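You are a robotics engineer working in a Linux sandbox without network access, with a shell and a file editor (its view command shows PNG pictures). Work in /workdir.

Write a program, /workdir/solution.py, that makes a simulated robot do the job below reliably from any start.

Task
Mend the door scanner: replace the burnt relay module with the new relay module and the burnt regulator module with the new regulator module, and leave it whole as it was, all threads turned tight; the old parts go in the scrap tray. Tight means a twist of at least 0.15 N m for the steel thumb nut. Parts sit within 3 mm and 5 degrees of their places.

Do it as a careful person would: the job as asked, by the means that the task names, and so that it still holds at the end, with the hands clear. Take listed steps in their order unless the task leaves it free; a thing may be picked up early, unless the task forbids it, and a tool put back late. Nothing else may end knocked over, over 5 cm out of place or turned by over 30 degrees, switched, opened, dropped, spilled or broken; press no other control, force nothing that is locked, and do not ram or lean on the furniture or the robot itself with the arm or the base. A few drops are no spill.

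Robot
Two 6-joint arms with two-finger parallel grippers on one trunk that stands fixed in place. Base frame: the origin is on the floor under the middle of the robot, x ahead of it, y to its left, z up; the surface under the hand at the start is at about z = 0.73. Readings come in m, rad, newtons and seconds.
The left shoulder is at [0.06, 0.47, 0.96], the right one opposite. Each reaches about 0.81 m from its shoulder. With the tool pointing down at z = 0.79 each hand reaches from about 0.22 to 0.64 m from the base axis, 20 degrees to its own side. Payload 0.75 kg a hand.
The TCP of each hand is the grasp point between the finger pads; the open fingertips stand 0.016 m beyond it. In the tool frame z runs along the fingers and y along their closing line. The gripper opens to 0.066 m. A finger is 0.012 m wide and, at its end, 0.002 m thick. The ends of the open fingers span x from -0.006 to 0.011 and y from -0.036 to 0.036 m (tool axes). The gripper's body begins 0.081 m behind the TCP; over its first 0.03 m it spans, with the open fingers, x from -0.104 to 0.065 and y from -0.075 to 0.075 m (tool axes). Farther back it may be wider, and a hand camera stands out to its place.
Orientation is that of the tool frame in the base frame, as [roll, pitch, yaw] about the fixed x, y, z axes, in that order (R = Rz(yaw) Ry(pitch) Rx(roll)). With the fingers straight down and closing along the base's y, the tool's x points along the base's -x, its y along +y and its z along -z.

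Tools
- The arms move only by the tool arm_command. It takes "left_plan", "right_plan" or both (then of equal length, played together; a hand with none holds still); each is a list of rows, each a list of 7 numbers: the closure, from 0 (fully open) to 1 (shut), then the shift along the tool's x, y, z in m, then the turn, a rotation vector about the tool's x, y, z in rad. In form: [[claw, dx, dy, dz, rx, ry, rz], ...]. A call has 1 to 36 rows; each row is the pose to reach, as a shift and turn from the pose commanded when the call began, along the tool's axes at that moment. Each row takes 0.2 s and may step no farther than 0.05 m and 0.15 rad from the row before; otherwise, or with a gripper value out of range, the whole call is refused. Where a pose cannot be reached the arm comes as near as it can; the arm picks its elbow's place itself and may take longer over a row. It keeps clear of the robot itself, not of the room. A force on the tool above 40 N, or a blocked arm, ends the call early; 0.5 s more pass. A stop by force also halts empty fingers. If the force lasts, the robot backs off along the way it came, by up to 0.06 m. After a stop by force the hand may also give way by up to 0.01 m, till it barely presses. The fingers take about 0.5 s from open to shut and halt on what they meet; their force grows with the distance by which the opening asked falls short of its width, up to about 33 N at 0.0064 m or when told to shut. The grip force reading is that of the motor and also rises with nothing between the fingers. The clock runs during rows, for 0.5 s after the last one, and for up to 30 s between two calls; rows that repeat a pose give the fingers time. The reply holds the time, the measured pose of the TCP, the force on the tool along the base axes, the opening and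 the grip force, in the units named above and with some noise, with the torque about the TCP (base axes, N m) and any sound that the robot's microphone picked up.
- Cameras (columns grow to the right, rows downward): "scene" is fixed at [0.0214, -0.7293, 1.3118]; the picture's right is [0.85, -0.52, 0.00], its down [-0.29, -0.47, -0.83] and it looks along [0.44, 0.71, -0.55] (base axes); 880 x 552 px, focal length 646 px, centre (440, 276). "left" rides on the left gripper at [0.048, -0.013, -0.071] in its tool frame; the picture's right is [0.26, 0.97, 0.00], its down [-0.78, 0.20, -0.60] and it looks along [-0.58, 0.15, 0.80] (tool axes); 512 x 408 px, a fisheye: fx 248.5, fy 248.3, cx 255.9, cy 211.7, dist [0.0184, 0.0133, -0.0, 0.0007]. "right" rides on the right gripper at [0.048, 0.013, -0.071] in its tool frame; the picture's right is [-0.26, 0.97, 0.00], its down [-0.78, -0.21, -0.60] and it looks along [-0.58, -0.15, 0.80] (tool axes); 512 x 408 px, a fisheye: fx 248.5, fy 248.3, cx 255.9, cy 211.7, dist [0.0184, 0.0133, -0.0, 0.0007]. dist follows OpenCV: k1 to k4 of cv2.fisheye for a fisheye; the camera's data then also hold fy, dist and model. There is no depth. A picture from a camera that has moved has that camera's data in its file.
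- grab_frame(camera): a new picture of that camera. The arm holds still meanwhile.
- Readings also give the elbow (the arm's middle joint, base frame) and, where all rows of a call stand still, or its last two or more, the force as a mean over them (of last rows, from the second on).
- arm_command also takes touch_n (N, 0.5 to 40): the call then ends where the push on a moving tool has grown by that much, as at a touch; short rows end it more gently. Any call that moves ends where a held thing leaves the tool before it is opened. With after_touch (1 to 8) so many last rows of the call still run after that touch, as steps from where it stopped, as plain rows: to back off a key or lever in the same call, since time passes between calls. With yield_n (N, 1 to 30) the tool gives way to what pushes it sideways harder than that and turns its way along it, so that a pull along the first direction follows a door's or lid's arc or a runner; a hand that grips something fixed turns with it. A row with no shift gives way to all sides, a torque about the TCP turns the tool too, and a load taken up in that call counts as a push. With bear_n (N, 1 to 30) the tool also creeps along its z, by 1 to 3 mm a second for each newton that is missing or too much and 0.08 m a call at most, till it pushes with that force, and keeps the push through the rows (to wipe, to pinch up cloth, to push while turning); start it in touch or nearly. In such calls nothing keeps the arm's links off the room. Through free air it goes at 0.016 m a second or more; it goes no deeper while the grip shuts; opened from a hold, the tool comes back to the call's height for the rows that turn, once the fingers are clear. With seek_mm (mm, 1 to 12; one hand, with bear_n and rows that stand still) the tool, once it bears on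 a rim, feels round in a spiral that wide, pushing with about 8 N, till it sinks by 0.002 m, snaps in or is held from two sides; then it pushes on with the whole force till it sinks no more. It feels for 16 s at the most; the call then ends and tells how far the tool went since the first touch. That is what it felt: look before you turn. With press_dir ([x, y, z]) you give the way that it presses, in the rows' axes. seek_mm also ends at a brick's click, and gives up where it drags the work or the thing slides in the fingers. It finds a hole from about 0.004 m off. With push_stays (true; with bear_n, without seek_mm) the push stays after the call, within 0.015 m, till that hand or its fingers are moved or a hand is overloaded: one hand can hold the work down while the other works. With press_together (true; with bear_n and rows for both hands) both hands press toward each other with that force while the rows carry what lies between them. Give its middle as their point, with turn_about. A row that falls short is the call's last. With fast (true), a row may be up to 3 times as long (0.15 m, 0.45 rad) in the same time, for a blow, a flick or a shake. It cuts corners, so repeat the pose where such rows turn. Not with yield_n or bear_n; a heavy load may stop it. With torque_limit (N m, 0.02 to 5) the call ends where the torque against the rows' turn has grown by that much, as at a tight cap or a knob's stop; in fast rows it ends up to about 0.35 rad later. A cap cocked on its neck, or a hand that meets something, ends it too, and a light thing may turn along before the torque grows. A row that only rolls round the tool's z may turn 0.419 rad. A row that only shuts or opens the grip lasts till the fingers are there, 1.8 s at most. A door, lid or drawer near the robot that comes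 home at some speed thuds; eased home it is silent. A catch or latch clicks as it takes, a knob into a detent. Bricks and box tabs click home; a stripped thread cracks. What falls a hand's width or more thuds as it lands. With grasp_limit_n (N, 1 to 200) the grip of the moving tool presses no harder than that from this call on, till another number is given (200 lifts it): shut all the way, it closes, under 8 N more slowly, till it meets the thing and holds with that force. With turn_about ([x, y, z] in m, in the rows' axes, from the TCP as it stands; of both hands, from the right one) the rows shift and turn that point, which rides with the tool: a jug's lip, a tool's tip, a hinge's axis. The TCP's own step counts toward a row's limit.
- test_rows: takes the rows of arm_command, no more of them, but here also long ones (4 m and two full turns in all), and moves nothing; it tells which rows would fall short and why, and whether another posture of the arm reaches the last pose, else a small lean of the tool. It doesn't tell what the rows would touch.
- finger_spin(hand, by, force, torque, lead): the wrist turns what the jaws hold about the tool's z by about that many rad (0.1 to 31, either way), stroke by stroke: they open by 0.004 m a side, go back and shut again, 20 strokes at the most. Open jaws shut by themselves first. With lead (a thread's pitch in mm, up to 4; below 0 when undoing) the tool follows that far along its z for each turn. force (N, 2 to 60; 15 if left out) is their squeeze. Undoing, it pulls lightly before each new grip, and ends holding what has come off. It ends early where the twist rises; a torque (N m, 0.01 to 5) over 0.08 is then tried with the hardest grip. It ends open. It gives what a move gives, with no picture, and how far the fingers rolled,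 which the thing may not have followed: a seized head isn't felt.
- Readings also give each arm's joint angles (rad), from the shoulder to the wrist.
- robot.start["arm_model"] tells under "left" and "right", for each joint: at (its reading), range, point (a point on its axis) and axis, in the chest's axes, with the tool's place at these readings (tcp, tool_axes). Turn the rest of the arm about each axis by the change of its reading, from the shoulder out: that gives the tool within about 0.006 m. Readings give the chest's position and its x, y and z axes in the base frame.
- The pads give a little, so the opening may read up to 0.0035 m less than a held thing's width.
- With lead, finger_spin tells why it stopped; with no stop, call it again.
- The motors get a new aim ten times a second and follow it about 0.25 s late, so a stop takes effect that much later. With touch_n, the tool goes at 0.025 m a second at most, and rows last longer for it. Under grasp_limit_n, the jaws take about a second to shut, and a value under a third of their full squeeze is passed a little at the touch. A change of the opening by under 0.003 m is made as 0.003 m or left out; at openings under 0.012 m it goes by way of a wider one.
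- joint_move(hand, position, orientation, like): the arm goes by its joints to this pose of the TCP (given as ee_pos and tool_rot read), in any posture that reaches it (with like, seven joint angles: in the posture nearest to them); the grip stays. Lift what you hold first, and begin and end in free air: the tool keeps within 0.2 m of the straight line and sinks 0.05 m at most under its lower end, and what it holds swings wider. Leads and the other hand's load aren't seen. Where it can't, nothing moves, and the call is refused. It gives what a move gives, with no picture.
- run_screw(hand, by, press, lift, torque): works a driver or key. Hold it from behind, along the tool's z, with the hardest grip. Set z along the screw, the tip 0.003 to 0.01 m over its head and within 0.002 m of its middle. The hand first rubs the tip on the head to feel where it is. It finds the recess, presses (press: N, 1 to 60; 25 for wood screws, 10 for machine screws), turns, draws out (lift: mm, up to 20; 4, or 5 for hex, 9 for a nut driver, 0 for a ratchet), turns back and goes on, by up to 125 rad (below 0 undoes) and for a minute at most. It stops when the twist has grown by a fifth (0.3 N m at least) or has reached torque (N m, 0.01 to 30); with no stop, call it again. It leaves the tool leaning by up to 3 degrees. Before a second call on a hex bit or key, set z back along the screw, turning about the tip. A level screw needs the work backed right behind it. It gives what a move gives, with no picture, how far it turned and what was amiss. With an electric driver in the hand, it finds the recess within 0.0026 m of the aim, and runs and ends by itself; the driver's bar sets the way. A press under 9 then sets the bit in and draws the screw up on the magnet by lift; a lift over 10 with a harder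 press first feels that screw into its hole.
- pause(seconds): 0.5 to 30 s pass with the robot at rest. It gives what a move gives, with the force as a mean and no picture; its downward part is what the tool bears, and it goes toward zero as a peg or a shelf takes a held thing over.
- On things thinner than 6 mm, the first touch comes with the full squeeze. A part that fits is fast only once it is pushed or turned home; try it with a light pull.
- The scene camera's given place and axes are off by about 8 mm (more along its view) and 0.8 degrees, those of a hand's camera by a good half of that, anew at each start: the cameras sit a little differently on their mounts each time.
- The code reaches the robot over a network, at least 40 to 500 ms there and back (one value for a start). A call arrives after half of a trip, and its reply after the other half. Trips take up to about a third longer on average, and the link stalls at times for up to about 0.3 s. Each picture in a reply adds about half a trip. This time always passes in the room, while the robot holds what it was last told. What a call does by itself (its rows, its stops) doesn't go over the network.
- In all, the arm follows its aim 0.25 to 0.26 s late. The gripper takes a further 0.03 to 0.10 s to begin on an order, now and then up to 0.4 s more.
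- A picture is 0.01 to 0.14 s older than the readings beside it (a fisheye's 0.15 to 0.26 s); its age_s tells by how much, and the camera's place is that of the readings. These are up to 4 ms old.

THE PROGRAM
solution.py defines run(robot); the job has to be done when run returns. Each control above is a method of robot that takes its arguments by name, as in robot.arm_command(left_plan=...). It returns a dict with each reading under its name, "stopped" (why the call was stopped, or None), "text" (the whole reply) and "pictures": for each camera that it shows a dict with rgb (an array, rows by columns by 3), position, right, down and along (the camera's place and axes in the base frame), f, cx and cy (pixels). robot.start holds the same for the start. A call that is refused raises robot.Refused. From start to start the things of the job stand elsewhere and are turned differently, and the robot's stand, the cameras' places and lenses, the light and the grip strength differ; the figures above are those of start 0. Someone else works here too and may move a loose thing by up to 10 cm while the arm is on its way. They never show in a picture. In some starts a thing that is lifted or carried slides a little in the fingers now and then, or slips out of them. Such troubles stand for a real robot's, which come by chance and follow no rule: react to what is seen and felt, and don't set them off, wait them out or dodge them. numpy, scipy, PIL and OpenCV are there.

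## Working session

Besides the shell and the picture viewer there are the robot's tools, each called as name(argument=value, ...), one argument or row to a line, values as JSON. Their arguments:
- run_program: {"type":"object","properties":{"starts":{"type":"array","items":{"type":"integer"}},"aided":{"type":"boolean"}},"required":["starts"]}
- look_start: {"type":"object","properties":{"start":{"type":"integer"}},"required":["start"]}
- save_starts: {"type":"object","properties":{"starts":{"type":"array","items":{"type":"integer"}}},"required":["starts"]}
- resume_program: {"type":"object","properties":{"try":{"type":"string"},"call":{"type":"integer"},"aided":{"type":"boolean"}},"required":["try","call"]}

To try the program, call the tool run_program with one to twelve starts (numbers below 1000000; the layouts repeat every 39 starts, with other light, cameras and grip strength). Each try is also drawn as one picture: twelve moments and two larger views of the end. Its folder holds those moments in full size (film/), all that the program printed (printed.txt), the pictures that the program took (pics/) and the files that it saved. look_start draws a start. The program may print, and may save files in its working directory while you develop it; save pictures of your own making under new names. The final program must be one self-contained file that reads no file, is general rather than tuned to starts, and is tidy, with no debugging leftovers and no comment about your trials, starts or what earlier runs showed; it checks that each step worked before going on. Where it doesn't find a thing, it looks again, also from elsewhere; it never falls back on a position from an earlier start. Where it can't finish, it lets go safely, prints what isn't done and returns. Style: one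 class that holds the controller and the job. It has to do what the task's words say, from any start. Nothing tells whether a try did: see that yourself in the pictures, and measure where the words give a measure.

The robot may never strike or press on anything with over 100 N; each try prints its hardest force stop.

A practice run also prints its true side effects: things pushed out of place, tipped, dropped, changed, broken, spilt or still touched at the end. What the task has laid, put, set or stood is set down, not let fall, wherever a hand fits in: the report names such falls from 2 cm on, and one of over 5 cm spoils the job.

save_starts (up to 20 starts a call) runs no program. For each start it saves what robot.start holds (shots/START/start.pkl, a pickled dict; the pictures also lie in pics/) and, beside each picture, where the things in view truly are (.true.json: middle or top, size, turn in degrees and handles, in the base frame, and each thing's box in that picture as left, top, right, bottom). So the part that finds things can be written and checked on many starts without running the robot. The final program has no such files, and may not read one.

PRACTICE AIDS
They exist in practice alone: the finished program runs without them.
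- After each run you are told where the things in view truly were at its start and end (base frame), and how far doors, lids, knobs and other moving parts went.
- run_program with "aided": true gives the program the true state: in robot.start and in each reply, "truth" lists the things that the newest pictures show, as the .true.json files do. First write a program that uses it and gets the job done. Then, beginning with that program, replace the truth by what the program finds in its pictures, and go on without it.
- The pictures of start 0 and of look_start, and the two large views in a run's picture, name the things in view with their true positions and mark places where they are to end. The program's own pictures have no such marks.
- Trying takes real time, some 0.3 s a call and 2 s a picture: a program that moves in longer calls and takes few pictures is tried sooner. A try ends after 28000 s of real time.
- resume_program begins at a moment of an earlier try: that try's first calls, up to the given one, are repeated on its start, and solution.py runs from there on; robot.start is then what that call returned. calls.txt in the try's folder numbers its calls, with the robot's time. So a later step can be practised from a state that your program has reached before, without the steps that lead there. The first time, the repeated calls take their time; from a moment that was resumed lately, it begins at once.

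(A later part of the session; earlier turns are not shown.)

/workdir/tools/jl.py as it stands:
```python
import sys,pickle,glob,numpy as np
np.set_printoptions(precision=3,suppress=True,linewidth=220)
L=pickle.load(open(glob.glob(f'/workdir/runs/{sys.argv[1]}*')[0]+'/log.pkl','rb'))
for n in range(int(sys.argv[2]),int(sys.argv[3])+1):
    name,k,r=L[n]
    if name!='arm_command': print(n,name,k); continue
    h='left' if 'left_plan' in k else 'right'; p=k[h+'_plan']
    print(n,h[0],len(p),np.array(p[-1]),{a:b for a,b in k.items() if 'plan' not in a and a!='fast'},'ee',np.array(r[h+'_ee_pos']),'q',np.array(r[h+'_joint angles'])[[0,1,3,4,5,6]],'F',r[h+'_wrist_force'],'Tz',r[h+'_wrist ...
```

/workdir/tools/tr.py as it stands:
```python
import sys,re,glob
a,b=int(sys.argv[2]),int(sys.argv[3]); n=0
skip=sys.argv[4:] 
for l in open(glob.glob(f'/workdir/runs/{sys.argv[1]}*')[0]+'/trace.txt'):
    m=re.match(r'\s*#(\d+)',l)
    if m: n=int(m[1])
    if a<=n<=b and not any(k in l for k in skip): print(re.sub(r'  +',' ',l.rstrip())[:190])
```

```bash
cd /workdir && grep -v TEST runs/035_start28/trace.txt | awk 'NR>560' | cut -c1-200 | sed 's/  */ /g' | grep -v "trial\|grip \|settle" | head -150
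```

```text
#1021 see r cover: ok 0.98 d[1.7 0.7 0.1][ 0. 0. -0.1] (517.2,-140.5,0.0|-0.3,t0) err[-4.8 -2.5 0. ] dyaw -1.3 tilt 0
#1021 put_aside coil board 
#1170 plan coil board 44 goals 5.4s None
#1172 plan cover 40 goals 0.0s right w58 o66 grasp[ 0. 0. 39.] at(517.2,-140.5,39.0|0.0,t180) goal(501.4,-205.2,0.0|0.0,t0) hand(501.4,-205.2,39.0|0.0,t180)
#1172 pick cover 
#1175 see r cover: ok 0.98 d[ 0. 0.1 -0.1][-0. 0. 0.] (517.2,-140.4,0.0|-0.3,t0) err[-4.8 -2.4 0. ] dyaw -1.3 tilt 0
#1177 see r cover: ok 0.97 d[-0.3 -0.1 -0.2][-0. 0. -0.] (517.0,-140.5,0.0|-0.3,t0) err[-5. -2.5 0. ] dyaw -1.3 tilt 0
#1184 set_down right cover (501.4,-205.2,0.0|0.0,t0) 
#1187 see r cover: ok 0.93 d[-0. 0. -0.5][0.1 0. 0.3] (501.7,-205.6,12.8|0.0,t0) err[-6.1 -2.5 0.9] dyaw -1.0 tilt 0
#1189 release right cover None (499.6,-206.0,0.0|-0.0,t0) 
#1193 see r cover: ok 0.98 d[0.7 0.2 0.2][-0. 0. -0.2] (500.2,-205.9,0.0|-0.2,t0) err[-5.8 -2.9 0. ] dyaw -1.2 tilt 0
#1193 put_aside coil board 
#1355 plan coil board 40 goals 5.8s None
#1357 plan cover 40 goals 0.0s right w58 o66 grasp[ 0. 0. 39.] at(500.2,-205.9,39.0|-90.0,t180) goal(516.4,-140.2,0.0|0.0,t0) hand(516.4,-140.2,39.0|0.0,t180)
#1357 pick cover 
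#1360 see r cover: ok 0.99 d[ 0.1 -0. 0. ][-0. 0. -0.] (500.3,-205.9,0.0|-0.2,t0) err[-5.7 -2.9 0. ] dyaw -1.2 tilt 0
#1362 see r cover: ok 0.97 d[-0.2 -0.4 0. ][-0. 0. 0.] (500.1,-206.2,0.0|-0.2,t0) err[-5.9 -3.2 0. ] dyaw -1.2 tilt 0
#1365 set_down right cover (516.4,-140.2,0.0|0.0,t0) 
#1368 see r cover: ok 0.95 d[-0.2 0.4 1.5][0.1 0.3 0.3] (514.7,-141.5,11.6|0.3,t1) err[-4.9 -2.4 0.7] dyaw -0.7 tilt 1
#1371 release right cover None (515.1,-140.7,0.0|-0.1,t0) 
#1375 see r cover: ok 0.99 d[0.7 0.1 0. ][ 0. 0. -0.1] (515.7,-140.7,0.0|-0.1,t0) err[-4.3 -2.7 0. ] dyaw -1.1 tilt 0
#1375 put_aside coil board 
#1524 plan coil board 44 goals 5.0s None
#1526 plan cover 40 goals 0.0s right w58 o66 grasp[ 0. 0. 39.] at(515.7,-140.7,39.0|0.0,t180) goal(501.4,-205.2,0.0|0.0,t0) hand(501.4,-205.2,39.0|0.0,t180)
#1526 pick cover 
#1529 see r cover: ok 0.98 d[ 0.3 -0.3 -0.1][-0. 0. 0.3] (516.0,-140.9,0.0|0.1,t0) err[-4. -2.9 0. ] dyaw -0.9 tilt 0
#1531 see r cover: ok 0.97 d[-0.6 0. -0.2][-0. 0. -0.3] (515.6,-140.8,0.0|-0.2,t0) err[-4.4 -2.8 0. ] dyaw -1.2 tilt 0
#1534 set_down right cover (501.4,-205.2,0.0|0.0,t0) 
#1537 see r cover: ok 0.93 d[-0. 0.5 -0.1][ 0.1 -0. 0.2] (503.2,-205.5,13.6|0.2,t0) err[-5.8 -2.6 0.7] dyaw -0.8 tilt 0
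#1539 release right cover None (499.7,-206.4,0.0|-0.1,t0) 
#1543 see r cover: ok 0.99 d[1. 0.2 0.3][-0. 0. -0.3] (500.7,-206.2,0.0|-0.4,t0) err[-5.3 -2.2 0. ] dyaw -1.4 tilt 0
#1543 put_aside coil board 
#1705 plan coil board 40 goals 5.3s None
#1707 plan cover 40 goals 0.0s right w58 o66 grasp[ 0. 0. 39.] at(500.7,-206.2,39.0|0.0,t180) goal(516.4,-140.2,0.0|0.0,t0) hand(516.4,-140.2,39.0|0.0,t180)
#1707 pick cover 
#1710 see r cover: ok 0.99 d[ 0.1 -0.1 0.1][-0. 0. -0.] (500.8,-206.2,0.0|-0.4,t0) err[-5.2 -2.2 0. ] dyaw -1.4 tilt 0
#1712 see r cover: ok 0.97 d[-0.2 -0.1 0.1][-0. 0. 0.] (500.6,-206.3,0.0|-0.4,t0) err[-5.4 -2.3 0. ] dyaw -1.4 tilt 0
#1723 set_down right cover (516.4,-140.2,0.0|0.0,t0) 
#1726 see r cover: NO 0.22 d[ 0.1 2.3 -8.6][ 2.6 0.2 -0.8] (516.2,-141.4,10.8|0.1,t0) err[-4.7 12.7 10.8] dyaw -0.9 tilt 0
#1726 see r cover: ok 0.94 d[ 0. -15.9 -10.6][ 0.1 -0.1 -0.4] (516.2,-157.4,0.1|-0.4,t0) err[-4.8 -3.3 0.2] dyaw -1.4 tilt 0
#1728 release right cover None (516.6,-140.4,0.0|-0.3,t0) 
#1732 see r cover: ok 1.0 d[ 0.6 -0. 0.3][ 0. 0. -0.] (517.2,-140.5,0.0|-0.3,t0) err[-4.8 -2.5 0. ] dyaw -1.3 tilt 0
#1734 plan coil board 1 goals 0.1s None
#1734 put_aside coil board 
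#1885 plan coil board 44 goals 5.4s None
#1887 plan cover 40 goals 0.0s right w58 o66 grasp[ 0. 0. 39.] at(517.2,-140.5,39.0|0.0,t180) goal(501.4,-205.2,0.0|0.0,t0) hand(501.4,-205.2,39.0|0.0,t180)
#1887 pick cover 
#1890 see r cover: ok 0.99 d[ 0.2 -0.1 -0.1][ 0. 0. -0.] (517.3,-140.5,0.0|-0.3,t0) err[-4.7 -2.5 0. ] dyaw -1.3 tilt 0
#1892 see r cover: ok 0.97 d[-0.6 -0.3 -0.9][-0.1 0. 0. ] (516.9,-140.8,0.0|-0.3,t0) err[-5.1 -2.8 0. ] dyaw -1.3 tilt 0
#1896 set_down right cover (501.4,-205.2,0.0|0.0,t0) 
#1899 see r cover: ok 0.93 d[-0. -0.4 -0.4][-0.1 -0. 0.1] (501.0,-205.7,11.8|0.0,t0) err[-6. -2.6 0.8] dyaw -1.0 tilt 0
#1901 release right cover None (500.2,-206.4,0.0|0.1,t0) 
#1905 see r cover: ok 0.98 d[0.6 0.5 0.2][-0. 0. -0.] (500.8,-206.0,0.0|0.1,t0) err[-6.2 -3. 0. ] dyaw -0.9 tilt 0
#1905 put_aside coil board 
#2069 plan coil board 40 goals 5.9s None
#2071 plan cover 40 goals 0.0s right w58 o66 grasp[ 0. 0. 39.] at(500.8,-206.0,39.0|0.0,t180) goal(516.4,-140.2,0.0|0.0,t0) hand(516.4,-140.2,39.0|0.0,t180)
#2071 pick cover 
#2074 see r cover: ok 0.99 d[-0.1 0.1 0. ][-0. 0. -0.] (500.8,-205.9,0.0|0.0,t0) err[-6.2 -2.9 0. ] dyaw -1.0 tilt 0
#2076 see r cover: ok 0.98 d[-0.4 -0.3 -0.4][-0.1 0. 0.1] (500.4,-206.2,0.0|0.1,t0) err[-6.6 -3.2 0. ] dyaw -0.9 tilt 0
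#2081 set_down right cover (516.4,-140.2,0.0|0.0,t0) 
#2084 see r cover: ok 0.93 d[ 0. -0.6 0.7][-0.5 -0. 0.4] (514.6,-140.0,10.6|0.3,t0) err[-5.3 -2.8 0.6] dyaw -0.7 tilt 0
#2086 release right cover None (515.2,-140.8,0.0|0.1,t0) 
#2090 see r cover: ok 0.99 d[ 0.6 -0.1 0.3][ 0. -0. -0.1] (515.7,-140.9,0.0|-0.1,t0) err[-5.3 -2.9 0. ] dyaw -1.1 tilt 0
#2090 put_aside coil board 
#2239 plan coil board 44 goals 5.7s None
#2241 plan cover 40 goals 0.0s right w58 o66 grasp[ 0. 0. 39.] at(515.7,-140.9,39.0|180.0,t180) goal(501.4,-210.2,0.0|0.0,t0) hand(501.4,-210.2,39.0|0.0,t180)
#2241 pick cover 
#2244 see r cover: ok 0.99 d[0.3 0.3 0.1][ 0. 0. -0.] (516.0,-140.7,0.0|-0.1,t0) err[-5. -2.7 0. ] dyaw -1.1 tilt 0
#2246 see r cover: ok 0.98 d[-0.4 -0.1 -0.1][ 0. 0. -0.] (515.6,-140.8,0.0|-0.1,t0) err[-5.4 -2.8 0. ] dyaw -1.1 tilt 0
#2251 set_down right cover (501.4,-210.2,0.0|0.0,t0) 
#2254 see r cover: ok 0.92 d[-0.1 0.2 0.2][-0.1 0.1 0. ] (502.8,-208.9,14.4|-0.1,t0) err[-6.3 -2.9 0.4] dyaw -1.1 tilt 0
#2256 release right cover None (499.7,-211.1,0.0|-0.2,t0) 
#2260 see r cover: ok 0.97 d[0.5 0.4 0.5][-0. -0. -0.1] (500.1,-210.7,0.0|-0.4,t0) err[-5.9 -2.7 0. ] dyaw -1.4 tilt 0
#2260 put_aside coil board 
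#2412 plan coil board 36 goals 5.4s None
#2414 plan cover 40 goals 0.0s right w58 o66 grasp[ 0. 0. 39.] at(500.1,-210.7,39.0|0.0,t180) goal(516.4,-140.2,0.0|0.0,t0) hand(516.4,-140.2,39.0|0.0,t180)
#2414 pick cover 
#2417 see r cover: ok 0.98 d[ 0.3 -0.1 0.1][-0. 0. -0.] (500.4,-210.8,0.0|-0.4,t0) err[-5.6 -2.8 0. ] dyaw -1.4 tilt 0
#2419 see r cover: ok 0.96 d[-0.3 -0.2 -0. ][-0. 0. 0.1] (500.1,-210.9,0.0|-0.3,t0) err[-5.9 -2.9 0. ] dyaw -1.3 tilt 0
#2425 set_down right cover (516.4,-140.2,0.0|0.0,t0) 
#2428 see r cover: ok 0.95 d[-0.1 -0.3 1.5][-0.1 0.1 0.2] (515.2,-141.4,11.5|0.0,t1) err[-5.6 -3.2 0.6] dyaw -1.0 tilt 0
#2430 release right cover None (514.4,-141.7,0.0|0.1,t0) 
#2434 see r cover: ok 0.98 d[ 0.8 -0. -0.1][ 0. 0. -0.] (515.2,-141.8,0.0|0.1,t0) err[-4.8 -2.8 0. ] dyaw -0.9 tilt 0
#2434 put_aside coil board 
#2578 plan coil board 42 goals 5.4s None
#2580 plan cover 40 goals 0.0s right w58 o66 grasp[ 0. 0. 39.] at(515.2,-141.8,39.0|0.0,t180) goal(501.4,-210.2,0.0|0.0,t0) hand(501.4,-210.2,39.0|0.0,t180)
#2580 pick cover 
#2583 see r cover: ok 0.99 d[-0.2 0.3 0.1][0. 0. 0.] (515.1,-141.6,0.0|0.1,t0) err[-4.9 -2.6 0. ] dyaw -0.9 tilt 0
#2585 see r cover: ok 0.98 d[ 0. -0.1 -0.1][ 0. 0. -0.] (515.1,-141.7,0.0|0.1,t0) err[-4.9 -2.7 0. ] dyaw -0.9 tilt 0
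#2593 set_down right cover (501.4,-210.2,0.0|0.0,t0) 
#2596 see r cover: ok 0.93 d[-0. 0.4 -1.9][-0. 0.1 -0. ] (502.2,-210.5,11.5|-0.2,t0) err[-5.9 -2.5 0.6] dyaw -1.2 tilt 0
#2598 release right cover None (499.3,-209.6,0.0|0.5,t0) 
#2602 see r cover: ok 0.97 d[-0.6 -0.9 0.4][-0. 0. -0.1] (498.7,-210.4,0.0|0.4,t0) err[-6.3 -2.4 0. ] dyaw -0.6 tilt 0
#2602 put_aside coil board 
#2759 plan coil board 36 goals 5.2s None
#2761 plan cover 40 goals 0.0s right w58 o66 grasp[ 0. 0. 39.] at(498.7,-210.4,39.0|0.0,t180) goal(516.4,-140.2,0.0|0.0,t0) hand(516.4,-140.2,39.0|0.0,t180)
#2761 pick cover 
#2764 see r cover: ok 0.99 d[0.2 0.1 0.2][-0. -0. -0.] (498.9,-210.4,0.0|0.3,t0) err[-6.1 -2.4 0. ] dyaw -0.7 tilt 0
#2766 see r cover: ok 0.98 d[-0.4 -0. -0. ][-0. 0. 0.] (498.6,-210.3,0.0|0.4,t0) err[-6.4 -2.3 0. ] dyaw -0.6 tilt 0
#2770 set_down right cover (516.4,-140.2,0.0|0.0,t0) 
#2773 see r cover: ok 0.94 d[ 0. -0.3 0.3][-0.1 -0.1 0.2] (514.9,-141.2,10.1|0.1,t0) err[-5. -3. 0.1] dyaw -0.9 tilt 0
#2776 release right cover None (517.5,-139.2,0.0|-0.1,t0) 
#2780 see r cover: ok 0.98 d[2.2 1.1 0.1][ 0. -0. -0.1] (519.5,-138.2,0.0|-0.3,t0) err[-4.5 -3.2 0. ] dyaw -1.3 tilt 0
#2780 put_aside coil board 
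#2929 plan coil board 44 goals 5.4s None
#2931 plan cover 40 goals 0.0s right w58 o66 grasp[ 0. 0. 39.] at(519.5,-138.2,39.0|0.0,t180) goal(501.4,-210.2,0.0|0.0,t0) hand(501.4,-210.2,39.0|0.0,t180)
#2931 pick cover 
#2934 see r cover: ok 0.99 d[-0.1 0.2 -0.1][0. 0. 0.] (519.4,-138.1,0.0|-0.3,t0) err[-4.6 -3.1 0. ] dyaw -1.3 tilt 0
#2936 see r cover: ok 0.96 d[-0.2 -0.2 -0.3][-0. 0. -0.] (519.2,-138.3,0.0|-0.3,t0) err[-4.8 -3.3 0. ] dyaw -1.3 tilt 0
#2941 set_down right cover (501.4,-210.2,0.0|0.0,t0) 
#2944 see r cover: ok 0.93 d[-0. -0. 0.9][-0.1 -0. 0.3] (504.2,-209.9,15.2|-0.3,t0) err[-6. -2.9 0.3] dyaw -1.3 tilt 0
#2946 release right cover None (500.3,-210.6,0.0|0.2,t0) 
#2950 see r cover: ok 0.97 d[ 0.2 -0.2 0.2][-0. -0. -0.1] (500.5,-210.7,0.0|0.1,t0) err[-6.5 -2.7 0. ] dyaw -0.9 tilt 0
#2952 plan coil board 1 goals 0.1s None
#2952 put_aside coil board 
#3105 plan coil board 36 goals 5.0s None
#3107 plan cover 40 goals 0.0s right w58 o66 grasp[ 0. 0. 39.] at(500.5,-210.7,39.0|89.9,t180) goal(516.4,-140.2,0.0|0.0,t0) hand(516.4,-140.2,39.0|0.0,t180)
#3107 pick cover 
#3110 see r cover: ok 0.99 d[ 0. -0.4 -0. ][-0. 0. 0.] (500.6,-211.0,0.0|0.1,t0) err[-6.4 -3. 0. ] dyaw -0.9 tilt 0
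#3112 see r cover: ok 0.97 d[-0.3 -0. -0.4][-0. 0. -0.] (500.3,-211.0,0.0|0.1,t0) err[-6.7 -3. 0. ] dyaw -0.9 tilt 0
#3119 set_down right cover (516.4,-140.2,0.0|0.0,t0) 
#3122 see r cover: ok 0.95 d[-0.1 0.4 0.5][-0.1 0.1 -0.1] (515.6,-141.1,10.0|-0.2,t1) err[-5.1 -3. 0.1] dyaw -1.2 tilt 1
#3124 release right cover None (514.8,-141.4,0.0|0.2,t0) 
#3128 see r cover: ok 0.98 d[1.1 0.2 1. ][ 0. -0. -0.1] (515.9,-141.3,0.0|0.1,t0) err[-5.1 -3.3 0. ] dyaw -0.9 tilt 0
#3128 put_aside coil board 
#3277 plan coil board 44 goals 4.9s None
#3279 plan cover 40 goals 0.0s right w58 o66 grasp[ 0. 0. 39.] at(515.9,-141.3,39.0|0.0,t180) goal(501.4,-210.2,0.0|0.0,t0) hand(501.4,-210.2,39.0|0.0,t180)
#3279 pick cover 
#3282 see r cover: ok 0.98 d[-0.3 0.1 0. ][0. 0. 0.] (515.6,-141.2,0.0|0.1,t0) err[-5.4 -3.2 0. ] dyaw -0.9 tilt 0
#3284 see r cover: ok 0.98 d[-0. -0.1 -0.2][ 0. 0. -0.] (515.6,-141.4,0.0|0.1,t0) err[-5.4 -3.4 0. ] dyaw -0.9 tilt 0
#3292 set_down right cover (501.4,-210.2,0.0|0.0,t0) 
#3295 see r cover: ok 0.92 d[-0. -0.2 0.1][-0. -0. 0.1] (501.2,-211.5,12.9|-0.0,t0) err[-5.9 -2.6 -0. ] dyaw -1.0 tilt 0
#3298 release right cover None (501.9,-210.1,0.0|-0.2,t0) 
#3302 see r cover: ok 0.98 d[ 0.6 -0. 0.5][-0. -0. -0.1] (502.4,-210.2,0.0|-0.2,t0) err[-6.6 -3.2 0. ] dyaw -1.2 tilt 0
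#3302 put_aside coil board 
#3479 plan coil board 40 goals 5.6s None
#3481 plan cover 40 goals 0.0s right w58 o66 grasp[ 0. 0. 39.] at(502.4,-210.2,39.0|90.0,t180) goal(516.4,-140.2,0.0|0.0,t0) hand(516.4,-140.2,39.0|0.0,t180)
#3481 pick cover 
#3484 see r cover: ok 0.97 d[ 0.1 -0.2 0.1][-0. 0. 0.] (502.5,-210.3,0.0|-0.2,t0) err[-6.5 -3.3 0. ] dyaw -1.2 tilt 0
#3486 see r cover: ok 0.97 d[-0. 0. -0.1][-0. 0. -0.] (502.5,-210.3,0.0|-0.2,t0) err[-6.5 -3.3 0. ] dyaw -1.2 tilt 0
#3491 set_down right cover (516.4,-140.2,0.0|0.0,t0) 
#3494 see r cover: ok 0.95 d[-0.2 0.9 0.9][-0. 0.3 0.1] (514.2,-140.3,12.3|0.3,t0) err[-5.6 -3.2 0.3] dyaw -0.7 tilt 0
#3496 release right cover None (515.9,-140.2,0.0|0.1,t0) 
#3500 see r cover: ok 0.98 d[1. 0.3 1.2][ 0.1 -0. 0. ] (516.8,-140.1,0.0|0.1,t0) err[-5.2 -3.1 0. ] dyaw -0.9 tilt 0
#3500 put_aside coil board 
#3648 plan coil board 44 goals 5.0s None
#3650 plan cover 40 goals 0.0s right w58 o66 grasp[ 0. 0. 39.] at(516.8,-140.1,39.0|0.0,t180) goal(501.4,-210.2,0.0|0.0,t0) hand(501.4,-210.2,39.0|0.0,t180)
#3650 pick cover 
#3653 see r cover: ok 0.99 d[-0.3 0.1 -0.2][0. 0. 0.] (516.6,-140.0,0.0|0.1,t0) err[-5.4 -3. 0. ] dyaw -0.9 tilt 0
#3655 see r cover: ok 0.97 d[ 0.1 -0.4 -0.2][ 0. 0. -0.] (516.7,-140.3,0.0|0.1,t0) err[-5.3 -3.3 0. ] dyaw -0.9 tilt 0
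```

```bash
cd /workdir && python3 tools/jl.py 035_start0 895 940 | cut -c1-230
```

```text
895 r 11 [ 0.455  0.004 -0.     0.013  0.038  0.011 -3.085] {} ee [ 0.368 -0.057  0.821] q [ 0.932  0.73   1.265 -0.007  1.157 -0.276] F [-4.6, -6.1, 1.5] Tz 0.03 w 0.036 
896 r 11 [ 0.455  0.004 -0.001 -0.013  0.034  0.    -2.515] {} ee [ 0.366 -0.06   0.822] q [ 0.932  0.709  1.304 -0.009  1.133 -2.787] F [3.9, 3.9, -2.2] Tz -0.04 w 0.036 
897 grab_frame {'camera': 'right'}
898 r 2 [ 0.455 -0.002 -0.002 -0.     0.    -0.004 -0.006] {} ee [ 0.365 -0.06   0.822] q [ 0.934  0.707  1.304 -0.009  1.134 -2.793] F [1.7, 3.2, -2.2] Tz 0.05 w 0.036 
899 r 2 [ 1.  0.  0. -0.  0.  0.  0.] {'grasp_limit_n': 200} ee [ 0.366 -0.061  0.822] q [ 0.932  0.707  1.304 -0.01   1.136 -2.794] F [2.6, 3.1, -0.9] Tz 0.0 w 0.0218 
900 r 25 [ 1.     0.005  0.003  0.013 -0.03   0.009  2.987] {'torque_limit': 0.12} ee [ 0.368 -0.058  0.821] q [ 0.93   0.724  1.272 -0.005  1.155  0.173] F [-7.1, -9.6, 4.8] Tz 0.07 w 0.0218 
901 r 24 [ 1.     0.005  0.002 -0.012 -0.034 -0.002  2.617] {'torque_limit': 0.12} ee [ 0.37  -0.061  0.821] q [ 0.925  0.717  1.286 -0.007  1.145  1.56 ] F [0.3, 0.2, 1.1] Tz -0.17 w 0.0218 stopped in row 13 (right hand)
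902 r 2 [ 0.455  0.    -0.    -0.     0.     0.     0.   ] {'grasp_limit_n': 200} ee [ 0.37  -0.062  0.821] q [ 0.925  0.719  1.285 -0.007  1.152  1.543] F [-3.9, -4.6, -0.8] Tz 0.0 w 0.0358 
903 r 12 [ 0.455  0.006  0.01  -0.021 -0.019 -0.06  -2.568] {} ee [ 0.371 -0.051  0.833] q [ 0.935  0.71   1.258 -0.01   1.154 -1.018] F [4.4, 6.7, -1.7] Tz -0.02 w 0.0358 
904 grab_frame {'camera': 'right'}
905 r 3 [ 0.455  0.005  0.002  0.019 -0.03   0.018  0.016] {} ee [ 0.372 -0.052  0.83 ] q [ 0.932  0.716  1.258 -0.009  1.15  -1.009] F [-0.8, -1.3, 2.1] Tz 0.04 w 0.0358 
906 r 2 [ 0.455 -0.001  0.004  0.004 -0.011 -0.001  0.003] {} ee [ 0.37  -0.053  0.826] q [ 0.932  0.723  1.26  -0.003  1.15  -1.007] F [-0.4, 1.1, 2.6] Tz 0.06 w 0.0358 
907 r 2 [ 0.455  0.002  0.     0.002 -0.006  0.005  0.006] {} ee [ 0.369 -0.054  0.823] q [ 0.932  0.728  1.26  -0.003  1.154 -1.004] F [-0.7, -0.9, 2.4] Tz -0.02 w 0.0358 
908 r 2 [ 0.455 -0.001  0.001  0.001 -0.001  0.002  0.001] {} ee [ 0.369 -0.054  0.822] q [ 0.932  0.73   1.26  -0.003  1.154 -1.002] F [-1.8, -2.2, 1.2] Tz -0.02 w 0.0358 
909 r 2 [ 0.455 -0.001 -0.001 -0.009  0.012 -0.007  0.001] {} ee [ 0.368 -0.056  0.821] q [ 0.932  0.73   1.265 -0.003  1.155 -1.002] F [4.1, 4.4, 0.3] Tz -0.01 w 0.0358 
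910 r 2 [ 0.455 -0.003 -0.004 -0.004  0.013 -0.008  0.002] {} ee [ 0.368 -0.055  0.822] q [ 0.932  0.73   1.262 -0.002  1.155 -0.997] F [-1.8, -3.0, -1.8] Tz 0.04 w 0.0358 
911 r 2 [ 1. -0.  0. -0.  0.  0.  0.] {'grasp_limit_n': 200} ee [ 0.369 -0.055  0.822] q [ 0.932  0.728  1.262  0.     1.155 -1.002] F [1.2, 2.0, 0.1] Tz 0.05 w 0.0216 
912 r 3 [ 1.     0.003  0.005  0.007 -0.011  0.015 -0.002] {} ee [ 0.368 -0.055  0.822] q [ 0.935  0.726  1.269 -0.005  1.148 -1.002] F [5.1, 4.9, 4.0] Tz -0.01 w 0.0216 
913 r 2 [ 1.     0.    -0.    -0.    -0.     0.     0.025] {} ee [ 0.368 -0.055  0.822] q [ 0.937  0.726  1.269 -0.012  1.148 -0.991] F [3.2, 4.1, 3.7] Tz 0.23 w 0.0216 
914 r 2 [ 1.     0.    -0.    -0.    -0.     0.     0.025] {} ee [ 0.366 -0.054  0.822] q [ 0.941  0.726  1.269 -0.012  1.152 -0.956] F [-1.9, -2.6, -1.8] Tz 0.17 w 0.0216 
915 r 2 [ 1.     0.    -0.    -0.    -0.     0.     0.025] {} ee [ 0.366 -0.054  0.822] q [ 0.939  0.726  1.271 -0.012  1.15  -0.949] F [2.4, 3.8, 3.0] Tz 0.27 w 0.0216 
916 r 2 [ 1.     0.    -0.    -0.    -0.     0.     0.025] {} ee [ 0.366 -0.054  0.822] q [ 0.939  0.726  1.271 -0.012  1.148 -0.923] F [2.9, 2.9, 3.7] Tz 0.29 w 0.0216 
917 r 2 [ 1.     0.    -0.    -0.    -0.     0.     0.025] {} ee [ 0.366 -0.054  0.822] q [ 0.939  0.724  1.271 -0.012  1.148 -0.895] F [2.6, 3.3, 3.8] Tz 0.25 w 0.0216 
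918 r 2 [ 1.     0.    -0.    -0.    -0.     0.     0.025] {} ee [ 0.366 -0.054  0.822] q [ 0.941  0.724  1.271 -0.012  1.148 -0.866] F [-3.1, -2.6, -0.5] Tz 0.14 w 0.0218 
919 r 2 [ 1.     0.    -0.    -0.    -0.     0.     0.025] {} ee [ 0.366 -0.054  0.822] q [ 0.941  0.724  1.271 -0.012  1.148 -0.846] F [0.9, 0.5, 0.1] Tz 0.29 w 0.0218 
920 r 2 [ 1.     0.    -0.    -0.    -0.     0.     0.025] {} ee [ 0.366 -0.054  0.822] q [ 0.941  0.724  1.271 -0.012  1.148 -0.819] F [-0.2, 0.4, 0.9] Tz 0.28 w 0.0218 
921 r 2 [ 1.     0.    -0.    -0.     0.     0.     0.025] {} ee [ 0.366 -0.054  0.822] q [ 0.941  0.724  1.271 -0.012  1.147 -0.798] F [0.1, 0.7, 0.6] Tz 0.24 w 0.0218 
922 r 2 [ 1.     0.    -0.    -0.    -0.     0.     0.025] {} ee [ 0.365 -0.054  0.822] q [ 0.942  0.726  1.271 -0.012  1.15  -0.766] F [0.4, -0.3, 0.8] Tz 0.21 w 0.0218 
923 r 2 [ 1.     0.    -0.    -0.     0.     0.     0.025] {} ee [ 0.365 -0.054  0.822] q [ 0.942  0.726  1.271 -0.012  1.15  -0.745] F [0.5, -0.2, -0.3] Tz 0.22 w 0.0218 
924 r 2 [ 1.     0.    -0.    -0.     0.     0.     0.025] {} ee [ 0.365 -0.054  0.822] q [ 0.941  0.726  1.271 -0.012  1.15  -0.719] F [-0.3, 0.9, 0.1] Tz 0.19 w 0.0218 
925 r 2 [ 1.     0.    -0.    -0.     0.     0.     0.025] {} ee [ 0.366 -0.054  0.822] q [ 0.941  0.726  1.271 -0.012  1.15  -0.691] F [-0.1, 0.5, 1.0] Tz 0.25 w 0.0218 
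926 r 2 [ 1.     0.    -0.    -0.    -0.     0.     0.025] {} ee [ 0.366 -0.054  0.822] q [ 0.941  0.726  1.271 -0.012  1.15  -0.663] F [-0.4, 0.6, 1.4] Tz 0.19 w 0.0216 
927 r 2 [ 1.     0.    -0.    -0.    -0.     0.     0.025] {} ee [ 0.366 -0.054  0.822] q [ 0.941  0.726  1.271 -0.012  1.15  -0.634] F [-0.3, 0.6, 0.8] Tz 0.14 w 0.0216 
928 r 2 [ 1.     0.    -0.    -0.     0.     0.     0.025] {} ee [ 0.366 -0.054  0.822] q [ 0.939  0.726  1.271 -0.012  1.15  -0.611] F [-0.3, 0.0, -0.7] Tz 0.12 w 0.0216 
929 r 2 [ 1.     0.    -0.    -0.     0.     0.     0.025] {} ee [ 0.366 -0.054  0.821] q [ 0.939  0.726  1.271 -0.012  1.15  -0.583] F [-0.2, 0.0, -0.2] Tz 0.12 w 0.0216 
930 r 2 [ 1.     0.    -0.    -0.    -0.     0.     0.025] {} ee [ 0.366 -0.055  0.821] q [ 0.939  0.726  1.271 -0.012  1.15  -0.557] F [-0.1, 0.4, 0.0] Tz 0.12 w 0.0214 
931 r 2 [ 1.     0.    -0.    -0.     0.     0.     0.025] {} ee [ 0.367 -0.055  0.821] q [ 0.939  0.726  1.271 -0.01   1.15  -0.525] F [-0.4, 0.1, 1.9] Tz 0.07 w 0.0211 
932 r 2 [ 1.     0.    -0.    -0.     0.     0.     0.025] {} ee [ 0.367 -0.055  0.821] q [ 0.939  0.726  1.271 -0.01   1.15  -0.503] F [0.0, 0.6, 0.1] Tz 0.04 w 0.0211 
933 r 2 [ 1.     0.    -0.    -0.    -0.     0.     0.025] {} ee [ 0.367 -0.055  0.821] q [ 0.937  0.726  1.271 -0.01   1.15  -0.483] F [0.1, 0.0, 1.3] Tz 0.11 w 0.0211 
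934 r 2 [ 1.     0.    -0.    -0.     0.     0.     0.025] {} ee [ 0.367 -0.055  0.821] q [ 0.937  0.726  1.271 -0.01   1.148 -0.461] F [0.3, 0.7, 0.4] Tz 0.16 w 0.0211 
935 r 2 [ 1.     0.    -0.    -0.     0.     0.     0.025] {} ee [ 0.367 -0.055  0.821] q [ 0.937  0.726  1.271 -0.01   1.148 -0.438] F [1.4, 0.3, 0.3] Tz 0.13 w 0.0209 
936 r 2 [ 1.     0.    -0.    -0.     0.     0.     0.025] {} ee [ 0.367 -0.055  0.821] q [ 0.937  0.726  1.271 -0.01   1.148 -0.426] F [-0.8, 0.4, 0.9] Tz 0.2 w 0.0209 
937 r 2 [ 0.411 -0.     0.    -0.     0.     0.     0.   ] {'grasp_limit_n': 200} ee [ 0.369 -0.056  0.822] q [ 0.934  0.726  1.267 -0.01   1.155 -0.4  ] F [-1.3, -2.1, 0.8] Tz 0.01 w 0.0389 
938 r 4 [ 0.411 -0.003 -0.002 -0.037  0.009 -0.025 -0.008] {} ee [ 0.37  -0.057  0.845] q [ 0.932  0.693  1.248 -0.009  1.204 -0.401] F [0.1, 1.2, -3.0] Tz 0.06 w 0.0389 
939 joint_move {'hand': 'left', 'position': [0.3292, 0.3081, 0.9306], 'orientation': [3.129, 0.019, 3.024], 'like': [0.553, -0.056, 0.0, 2.084, -0.021, 1.103, 0.447]}
940 r 7 [ 0.411  0.156 -0.015 -0.05   0.002  0.005  0.845] {} ee [ 0.351 -0.21   0.903] q [ 0.731  0.211  1.838 -0.003  1.079  0.229] F [4.7, 2.9, -0.9] Tz 0.06 w 0.0389 
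```

```bash
cd /workdir && python3 tools/jl.py 035_start0 940 975 | cut -c1-230; python3 tools/tr.py 035_start7 840 1200 TEST trial settle grip | head -80
```

```text
940 r 7 [ 0.411  0.156 -0.015 -0.05   0.002  0.005  0.845] {} ee [ 0.351 -0.21   0.903] q [ 0.731  0.211  1.838 -0.003  1.079  0.229] F [4.7, 2.9, -0.9] Tz 0.06 w 0.0389 
941 r 6 [ 0.411  0.055 -0.071 -0.029  0.006  0.005  0.479] {} ee [ 0.335 -0.296  0.931] q [ 0.562 -0.023  2.044  0.002  1.107  0.541] F [3.7, 4.0, -1.0] Tz 0.0 w 0.0389 
942 joint_move {'hand': 'right', 'position': [0.3353, -0.296, 0.9312], 'orientation': [3.133, 0.01, -3.122], 'like': [0.562, -0.023, 0.0, 2.044, 0.002, 1.107, 0.541]}
943 r 8 [ 0.394 -0.014  0.15   0.057 -0.008  0.031 -2.271] {} ee [ 0.343 -0.149  0.869] q [ 0.848  0.4    1.676 -0.003  1.098 -1.433] F [-3.1, -3.6, 0.3] Tz -0.05 w 0.0389 
944 r 7 [ 0.394 -0.057 -0.067  0.03  -0.009  0.003 -1.425] {} ee [ 0.358 -0.062  0.838] q [ 0.942  0.681  1.292 -0.009  1.201 -2.765] F [-3.9, -6.3, 0.6] Tz -0.05 w 0.0389 
945 grab_frame {'camera': 'right'}
946 r 2 [ 0.394  0.006  0.002  0.004 -0.002  0.02  -0.003] {} ee [ 0.362 -0.061  0.833] q [ 0.942  0.698  1.281 -0.017  1.19  -2.772] F [-4.1, -5.2, 2.1] Tz -0.02 w 0.0389 
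947 r 2 [ 0.394  0.005 -0.    -0.017  0.01   0.034 -0.004] {} ee [ 0.364 -0.059  0.835] q [ 0.942  0.695  1.281 -0.021  1.178 -2.772] F [1.3, 1.0, -3.3] Tz -0.05 w 0.0389 
948 r 2 [ 0.394 -0.005  0.002  0.004 -0.007 -0.015 -0.003] {} ee [ 0.363 -0.062  0.835] q [ 0.939  0.688  1.292 -0.023  1.18  -2.784] F [2.3, 4.1, -2.9] Tz 0.0 w 0.0389 
949 r 2 [ 0.394  0.003 -0.003  0.004  0.006  0.003  0.006] {} ee [ 0.364 -0.061  0.836] q [ 0.939  0.688  1.288 -0.021  1.175 -2.779] F [-1.9, -2.5, -0.5] Tz 0.02 w 0.0389 
950 r 3 [ 0.394 -0.005  0.002  0.025  0.003 -0.02  -0.008] {} ee [ 0.364 -0.061  0.82 ] q [ 0.937  0.705  1.314 -0.014  1.124 -2.782] F [0.6, 0.2, 1.6] Tz 0.04 w 0.0389 
951 grab_frame {'camera': 'right'}
952 r 2 [ 0.394  0.004 -0.001 -0.017  0.007  0.03  -0.002] {} ee [ 0.363 -0.062  0.82 ] q [ 0.937  0.705  1.316 -0.014  1.129 -2.791] F [3.0, 2.8, -3.0] Tz 0.02 w 0.0389 
953 r 2 [ 0.394  0.003 -0.002 -0.002  0.007  0.009  0.008] {} ee [ 0.363 -0.061  0.821] q [ 0.937  0.703  1.312 -0.012  1.131 -2.784] F [0.6, 0.4, -3.2] Tz 0.07 w 0.0389 
954 r 2 [ 1.  0.  0. -0.  0.  0.  0.] {'grasp_limit_n': 200} ee [ 0.364 -0.061  0.821] q [ 0.935  0.703  1.312 -0.012  1.131 -2.787] F [2.3, 1.8, 0.6] Tz 0.05 w 0.0216 
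955 r 25 [ 1.     0.002  0.002  0.016 -0.047  0.013  2.991] {'torque_limit': 0.12} ee [ 0.363 -0.06   0.822] q [ 0.939  0.703  1.312 -0.012  1.127 -2.752] F [2.8, 2.2, 0.6] Tz -0.08 w 0.0216 stopped in row 2 (right hand):
956 r 2 [ 0.455  0.    -0.    -0.     0.     0.     0.   ] {'grasp_limit_n': 200} ee [ 0.363 -0.06   0.822] q [ 0.939  0.703  1.312 -0.012  1.131 -2.772] F [-1.0, -1.1, -0.6] Tz -0.03 w 0.0355 
957 r 9 [ 0.455  0.009 -0.004 -0.006  0.019  0.001  1.783] {} ee [ 0.367 -0.052  0.83 ] q [ 0.941  0.71   1.267 -0.007  1.154 -0.995] F [-3.5, -5.1, 0.1] Tz 0.0 w 0.0355 
958 grab_frame {'camera': 'right'}
959 r 3 [ 0.455  0.     0.004  0.006 -0.007  0.01  -0.004] {} ee [ 0.366 -0.053  0.826] q [ 0.942  0.712  1.279 -0.014  1.138 -0.986] F [-0.7, -1.0, 1.7] Tz 0.03 w 0.0355 
960 r 2 [ 0.455  0.002  0.     0.002 -0.003  0.002 -0.006] {} ee [ 0.365 -0.053  0.825] q [ 0.942  0.712  1.285 -0.014  1.134 -0.995] F [0.9, 1.3, 1.8] Tz -0.01 w 0.0355 
961 r 2 [ 0.455  0.     0.     0.001 -0.002 -0.001  0.009] {} ee [ 0.365 -0.054  0.824] q [ 0.942  0.712  1.288 -0.014  1.133 -0.988] F [1.6, 0.1, 2.8] Tz 0.02 w 0.0355 
962 r 2 [ 0.455 -0.001 -0.001 -0.     0.003 -0.002  0.002] {} ee [ 0.364 -0.055  0.822] q [ 0.942  0.716  1.288 -0.014  1.134 -0.988] F [-4.5, -6.4, 0.5] Tz 0.06 w 0.0355 
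963 r 2 [ 1. -0.  0. -0.  0.  0.  0.] {'grasp_limit_n': 200} ee [ 0.363 -0.055  0.822] q [ 0.944  0.717  1.288 -0.014  1.14  -0.984] F [-4.4, -6.5, 2.5] Tz 0.08 w 0.0211 
964 r 3 [ 1.     0.    -0.     0.002 -0.008  0.003  0.017] {} ee [ 0.363 -0.055  0.821] q [ 0.944  0.717  1.286 -0.014  1.14  -0.984] F [-6.1, -7.1, 3.9] Tz 0.12 w 0.0211 
965 r 2 [ 1.     0.    -0.    -0.    -0.     0.     0.025] {} ee [ 0.363 -0.055  0.821] q [ 0.942  0.717  1.286 -0.01   1.14  -0.983] F [-5.1, -7.8, 4.0] Tz 0.29 w 0.0211 
966 r 2 [ 1.     0.    -0.    -0.    -0.     0.     0.025] {} ee [ 0.363 -0.055  0.821] q [ 0.942  0.717  1.286 -0.01   1.141 -0.965] F [-5.2, -6.7, 4.9] Tz 0.32 w 0.0211 
967 r 2 [ 1.     0.    -0.    -0.    -0.     0.     0.025] {} ee [ 0.364 -0.055  0.821] q [ 0.944  0.717  1.285 -0.01   1.141 -0.939] F [-5.0, -6.8, 5.1] Tz 0.32 w 0.0211 
968 r 2 [ 0.394 -0.     0.    -0.     0.     0.     0.   ] {'grasp_limit_n': 200} ee [ 0.364 -0.055  0.821] q [ 0.944  0.717  1.285 -0.01   1.138 -0.939] F [1.2, 1.3, 0.5] Tz 0.03 w 0.0403 
969 r 4 [ 0.394 -0.004 -0.003 -0.052  0.037 -0.027 -0.052] {} ee [ 0.365 -0.054  0.856] q [ 0.941  0.668  1.251 -0.009  1.215 -0.946] F [0.8, 0.3, -2.7] Tz 0.03 w 0.0403 
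970 r 7 [ 0.394  0.142  0.066 -0.047  0.     0.013  1.195] {} ee [ 0.348 -0.207  0.907] q [ 0.742  0.201  1.838 -0.005  1.082  0.044] F [4.3, 4.7, -1.2] Tz -0.01 w 0.0403 
971 r 6 [ 0.394  0.067 -0.061 -0.026  0.007  0.003  0.68 ] {} ee [ 0.335 -0.294  0.933] q [ 0.567 -0.028  2.044  0.002  1.103  0.546] F [4.1, 3.0, -1.6] Tz 0.06 w 0.0403 
972 test_rows {'right_plan': [[0.3939393939393939, -0.004513117590554731, 0.0018769554057162148, 0.0009806713901520624, -0.005941049333220681, 0.006129973424756326, -0.02245160241213204], [0.3939393939393939, -0.02680015938000258,
973 test_rows {'right_plan': [[0.3939393939393939, -0.004513117590554731, 0.0018769554057162148, 0.0009806713901520624, -0.005941049333220681, 0.006129973424756326, -0.02245160241213204], [0.3939393939393939, -0.025247749085411608
974 r 8 [ 0.    -0.019  0.19   0.066  0.005  0.035 -0.962] {} ee [ 0.35  -0.106  0.872] q [ 0.899  0.49   1.508 -0.007  1.15  -0.07 ] F [-3.9, -4.9, -0.2] Tz -0.01 w 0.066 
975 r 7 [ 0.    -0.103  0.058  0.034  0.004  0.012 -0.584] {} ee [0.362 0.01  0.838] q [ 1.014  0.93   0.824 -0.014  1.41  -0.541] F [-4.8, -10.3, -0.9] Tz 0.0 w 0.066 
#841 see r cover: ok 0.84 d[ 0. 0. -0.][ 0. -0. 0.] (371.6,-0.3,17.7|-1.1,t0) err[-2.4 -0.2 -0.3] dyaw -1.1 tilt 0
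#841 see r scanner: NO None d[0. 0. 0.][0. 0. 0.] (372.2,0.2,0.0|-1.1,t0) err[-1.8 0.2 0.5] dyaw -1.1 tilt 0
#849 see r cover: ok 0.84 d[ 0. 0. -0.][ 0. 0. -0.] (373.2,-0.6,19.9|-1.3,t0) err[-2.8 -0.6 -0. ] dyaw -1.3 tilt 0
#849 see r scanner: NO None d[0. 0. 0.][0. 0. 0.] (372.2,0.2,0.0|-1.1,t0) err[-1.8 0.2 0.5] dyaw -1.1 tilt 0
#858 see r cover: ok 0.85 d[-0. -0.1 0. ][-0.1 0. -0. ] (375.1,1.4,20.1|-1.1,t1) err[-2.1 -0.7 0.2] dyaw -1.1 tilt 1
#858 see r scanner: NO None d[0. 0. 0.][0. 0. 0.] (372.2,0.2,0.0|-1.1,t0) err[-1.8 0.2 0.5] dyaw -1.1 tilt 0
#867 see r cover: ok 0.84 d[-0. -0. 0.][-0. 0. -0.] (370.7,-1.2,18.8|-1.2,t0) err[-2.2 0.1 -0.2] dyaw -1.2 tilt 0
#867 see r scanner: NO None d[0. 0. 0.][0. 0. 0.] (372.2,0.2,0.0|-1.1,t0) err[-1.8 0.2 0.5] dyaw -1.1 tilt 0
#874 see r cover: ok 0.84 d[ 0. -0. -0.][-0. -0. 0.] (374.2,-0.6,19.9|-1.1,t0) err[-2.9 -0.7 -0.1] dyaw -1.1 tilt 0
#874 see r scanner: NO None d[0. 0. 0.][0. 0. 0.] (372.2,0.2,0.0|-1.1,t0) err[-1.8 0.2 0.5] dyaw -1.1 tilt 0
#881 see r cover: ok 0.84 d[-0. 0.1 0. ][ 0.1 -0. -0. ] (372.7,2.1,19.7|-1.2,t0) err[-2.4 0.1 -0.2] dyaw -1.2 tilt 0
#881 see r scanner: NO None d[0. 0. 0.][0. 0. 0.] (372.2,0.2,0.0|-1.1,t0) err[-1.8 0.2 0.5] dyaw -1.1 tilt 0
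#891 see r cover: ok 0.84 d[-0. -0. 0.][-0. -0. -0.] (371.4,-1.2,16.4|-1.1,t0) err[-2.7 -0.2 -0.5] dyaw -1.1 tilt 0
#891 see r scanner: NO None d[0. 0. 0.][0. 0. 0.] (372.2,0.2,0.0|-1.1,t0) err[-1.8 0.2 0.5] dyaw -1.1 tilt 0
#893 see r cover: ok 0.86 d[ 0. -0. -0.][-0. -0. -0.] (372.1,-0.5,6.6|-1.1,t0) err[-2. -0.5 -0.4] dyaw -1.1 tilt 0
#893 see r scanner: ok 0.55 d[-0.3 -0.6 -0. ][-0. -0. 0.2] (371.9,-0.4,0.0|-1.0,t0) err[-2.1 -0.4 0.5] dyaw -1.0 tilt 0
#893 release right cover scanner (0.0,0.0,-735.0|0.0,t0)
#896 ===== STEP 16 screw_on ['left nut'] t=1191
#897 match left nut 0.00 (462.6,206.7,0.0|-34.0,t0) err[ 2.6 -2.3 0. ] dyaw 67.0 tilt 0
#900 match right nut 0.80 (454.3,-263.3,-0.1|28.6,t0) err[-8.3 -3.2 0. ] dyaw 169.6 tilt 0
#902 plan left nut 3 goals 0.0s left w23 o43 grasp[0. 0. 4.] at(462.6,206.7,4.0|0.0,t180) goal(373.0,65.6,60.0|0.0,t0) hand(373.0,65.6,64.0|0.0,t180)
#902 pick left nut
#904 see l left nut: NO 0.04 d[ 0.7 -0.1 0.1][ 0. -0. -0.] (462.6,206.7,0.0|0.0,t0) err[ 75.6 -25.3 0. ] dyaw 82.0 tilt 0
#904 see l left nut: NO 0.01 d[ 0. -9.3 -0. ][-0. -0. -0.] (462.6,206.7,0.0|0.0,t0) err[ 75.6 -25.3 0. ] dyaw 82.0 tilt 0
#904 lose left nut
Trouble: the left nut isn't where it was
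#904 free_hands
#910 match right nut 0.80 (453.6,-263.5,-0.2|28.6,t0) err[-8.3 -3.2 0. ] dyaw 169.6 tilt 0
#910 look_over left [463. 207. 748.] 0.17 0
#912 guesses left nut 12.0s 0.79(391.7,232.0,-1.3|0.0,t1) 0.73(392.0,231.8,15.0|-35.6,t177) 0.49(371.2,65.4,82.2|-1.1,t8) 0.40(408.3,18.5,44.6|0.1,t94)
#912 inspect left nut (391.7,232.0,-1.3|0.0,t1)
#912 look_over left [392. 232. 747.] 0.052 -1.2
#914 look_over left [392. 232. 747.] 0.052 1.2
#916 guesses left nut 4.4s 0.65(390.3,231.5,0.7|-0.0,t3) 0.58(391.7,232.6,11.6|118.3,t178) 0.52(392.4,226.7,3.4|14.8,t21) 0.35(389.8,230.9,19.5|-81.7,t141)
#916 guesses left nut 4.4s 0.70(391.1,232.0,-0.0|-0.0,t1) 0.61(391.1,232.0,15.5|-171.3,t171) 0.57(394.8,236.7,5.3|-45.1,t20) 0.56(394.6,224.5,9.4|-75.9,t45)
#916 inspected left nut True (390.9,232.0,0.0|0.4,t1) None err[ 4. -0. 0.] dyaw 82.4 tilt 0
#919 plan left nut 3 goals 0.1s left w23 o43 grasp[0. 0. 4.] at(390.9,232.0,4.0|0.0,t180) goal(373.0,65.6,60.0|0.0,t0) hand(373.0,65.6,64.0|0.0,t180)
#919 pick left nut
#921 see l left nut: ok 0.8 d[ 0.2 -0.1 -0.2][-0. 0. -0.] (391.0,231.9,-0.2|0.0,t0) err[ 4. -0.1 -0.2] dyaw 82.0 tilt 0
#923 see l left nut: ok 0.77 d[-0.2 0.2 -0.1][-0. 0. 0.] (390.9,232.1,-0.2|0.0,t0) err[ 3.9 0.1 -0.2] dyaw 82.0 tilt 0
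#932 slip_on left left nut (0.0,66.0,-681.0|107.9,t0)
 #933 STOPPED stopped in row 11 (left hand): the held thing left the tool; the commanded pose is now the measured one
Trouble: the left nut has slipped out of the fingers
#933 free_hands
#933 lose left nut
#939 match right nut 0.79 (453.4,-263.4,-0.3|28.6,t0) err[-8.3 -3.2 0. ] dyaw 169.6 tilt 0
#939 look_over left [394. 228. 833.] 0.17 0
#941 guesses left nut 11.9s 0.64(312.9,231.3,0.8|0.0,t2) 0.50(314.6,138.5,18.3|0.6,t94) 0.49(312.6,230.7,14.5|55.3,t177) 0.43(317.8,250.2,13.8|91.2,t95)
#941 inspect left nut (312.9,231.3,0.8|0.0,t2)
#941 look_over left [313. 231. 749.] 0.054 -1.2
#943 look_over left [313. 231. 749.] 0.054 1.2
#945 guesses left nut 4.0s 0.52(311.8,231.1,1.0|0.0,t2) 0.43(311.3,244.7,10.8|92.9,t91) 0.42(312.9,226.3,6.1|15.4,t19) 0.40(312.7,231.9,12.8|150.0,t176)
#945 guesses left nut 4.2s 0.60(311.7,231.1,-0.2|-0.0,t1) 0.58(314.9,252.9,6.1|89.7,t94) 0.54(312.0,231.0,14.0|161.6,t168) 0.52(313.3,235.8,5.4|-14.6,t12)
#945 inspected left nut True (311.8,231.3,0.5|-0.1,t1) None err[3.9 1.4 0.5] dyaw -99.1 tilt 0
#948 plan left nut 3 goals 0.1s left w23 o43 grasp[0. 0. 4.] at(311.8,231.3,4.5|0.0,t180) goal(373.0,65.6,60.0|0.0,t0) hand(373.0,65.6,64.0|0.0,t180)
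#948 pick left nut
#950 see l left nut: ok 0.87 d[0.1 0.1 0.1][ 0. 0. -0.] (311.8,231.4,0.5|0.0,t0) err[3.8 1.4 0.5] dyaw -99.0 tilt 0
#952 see l left nut: ok 0.88 d[ 0. -0. -0.][-0. 0. -0.] (311.9,231.4,0.5|0.0,t0) err[3.9 1.4 0.5] dyaw -99.0 tilt 0
#961 slip_on left left nut (0.0,66.0,-681.0|107.9,t0)
#965 see l left nut: ok 0.91 d[ 0.1 -0.3 -0.5][-0.3 -0.1 -0. ] (373.3,67.3,89.2|107.1,t0) err[-0.8 0.3 0.2] dyaw -98.9 tilt 1
#965 see l scanner: ok 0.91 d[ 0.6 -0.2 -0.3][ 0. 0. -0.1] (372.4,-0.6,0.0|-1.0,t0) err[-1.6 -0.6 0.5] dyaw -1.0 tilt 0
#967 see l left nut: ok 0.87 d[-0. 0.1 -0.1][ 0. -0. -0.] (374.3,66.1,79.8|107.1,t0) err[-0.7 0.1 0.8] dyaw -98.9 tilt 0
#967 see l scanner: ok 0.9 d[-0. 0.1 -0.3][ 0. 0. -0.] (372.4,-0.6,0.0|-1.0,t0) err[-1.6 -0.6 0.5] dyaw -1.0 tilt 0
#977 see l left nut: ok 0.83 d[-0. 0. -0.][-0. -0. -0.] (374.9,64.0,71.4|107.0,t0) err[-0.2 0. 0.4] dyaw -98.0 tilt 1
#977 see l scanner: ok 0.88 d[-0.1 0. -0.2][-0. 0. 0.] (372.3,-0.6,0.0|-1.0,t0) err[-1.7 -0.6 0.5] dyaw -1.0 tilt 0
#982 see l left nut: ok 0.89 d[-0. -0. -0.][-0.1 -0. -0. ] (374.0,65.6,70.8|106.9,t0) err[-1.1 -0.4 -0.2] dyaw -98.1 tilt 0
#982 see l scanner: ok 0.89 d[-0.2 -0.1 -0.3][ 0. 0. -0.] (372.2,-0.7,0.0|-1.0,t0) err[-1.8 -0.7 0.5] dyaw -1.0 tilt 0
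#987 see l left nut: ok 0.92 d[-0. -0. -0.][ 0. -0. -0.] (373.8,64.7,70.2|106.7,t0) err[-1.2 -0.3 0.2] dyaw -98.3 tilt 1
#987 see l scanner: ok 0.87 d[-0. -0.2 -0.3][ 0. 0. -0.] (372.2,-0.8,0.0|-1.0,t0) err[-1.8 -0.8 0.5] dyaw -1.0 tilt 0
#992 see l left nut: ok 0.92 d[-0. 0. -0.][-0. -0. -0.] (372.8,66.6,68.5|106.8,t1) err[-0.2 0.5 0.5] dyaw -98.2 tilt 1
#992 see l scanner: ok 0.9 d[ 0.1 0.3 -0.2][ 0. 0. -0.] (372.2,-0.5,0.0|-1.0,t0) err[-1.8 -0.5 0.5] dyaw -1.0 tilt 0
#999 see l scanner: ok 0.66 d[-0. 0. -0.][-0. -0.1 0.1] (372.1,-0.5,0.0|-0.9,t0) err[-1.9 -0.5 0.5] dyaw -0.9 tilt 0
#1009 see l scanner: ok 0.76 d[ 0.2 -0. 0.3][-0.1 -0.1 0.3] (372.2,-0.5,0.0|-0.7,t0) err[-1.8 -0.5 0.5] dyaw -0.7 tilt 0
#1020 see l scanner: ok 0.85 d[0.3 0.5 0.4][-0.1 -0.1 0.1] (372.4,0.0,0.0|-0.6,t0) err[-1.6 0. 0.5] dyaw -0.6 tilt 0
#1027 see l scanner: ok 0.83 d[ 0.1 -0.2 0.3][-0.1 -0.1 0.2] (372.5,-0.1,0.0|-0.3,t0) err[-1.5 -0.1 0.5] dyaw -1.3 tilt 0
#1034 see l scanner: ok 0.82 d[-0. 0. 0.4][-0.1 -0.1 0.2] (372.4,-0.0,0.0|-0.1,t0) err[-1.6 -0. 0.5] dyaw -1.1 tilt 0
#1038 tighten left left nut
#1042 see l scanner: ok 0.83 d[-0.3 -0. 0.4][-0.1 -0.1 0.1] (372.1,0.1,0.0|-0.0,t0) err[-0.9 0.1 0.5] dyaw -1.0 tilt 0
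 #1046 STOPPED stopped in row 14 (left hand): the torque grew by the amount asked; the commanded pose is now the measured one
#1049 see l scanner: ok 0.76 d[-0.3 -0.2 0.3][0. 0.1 0.2] (371.9,-0.1,0.0|0.1,t0) err[-1.1 -0.1 0.5] dyaw -0.9 tilt 0Exception ignored on flushing sys.stdout:
BrokenPipeError: [Errno 32] Broken pipe
```

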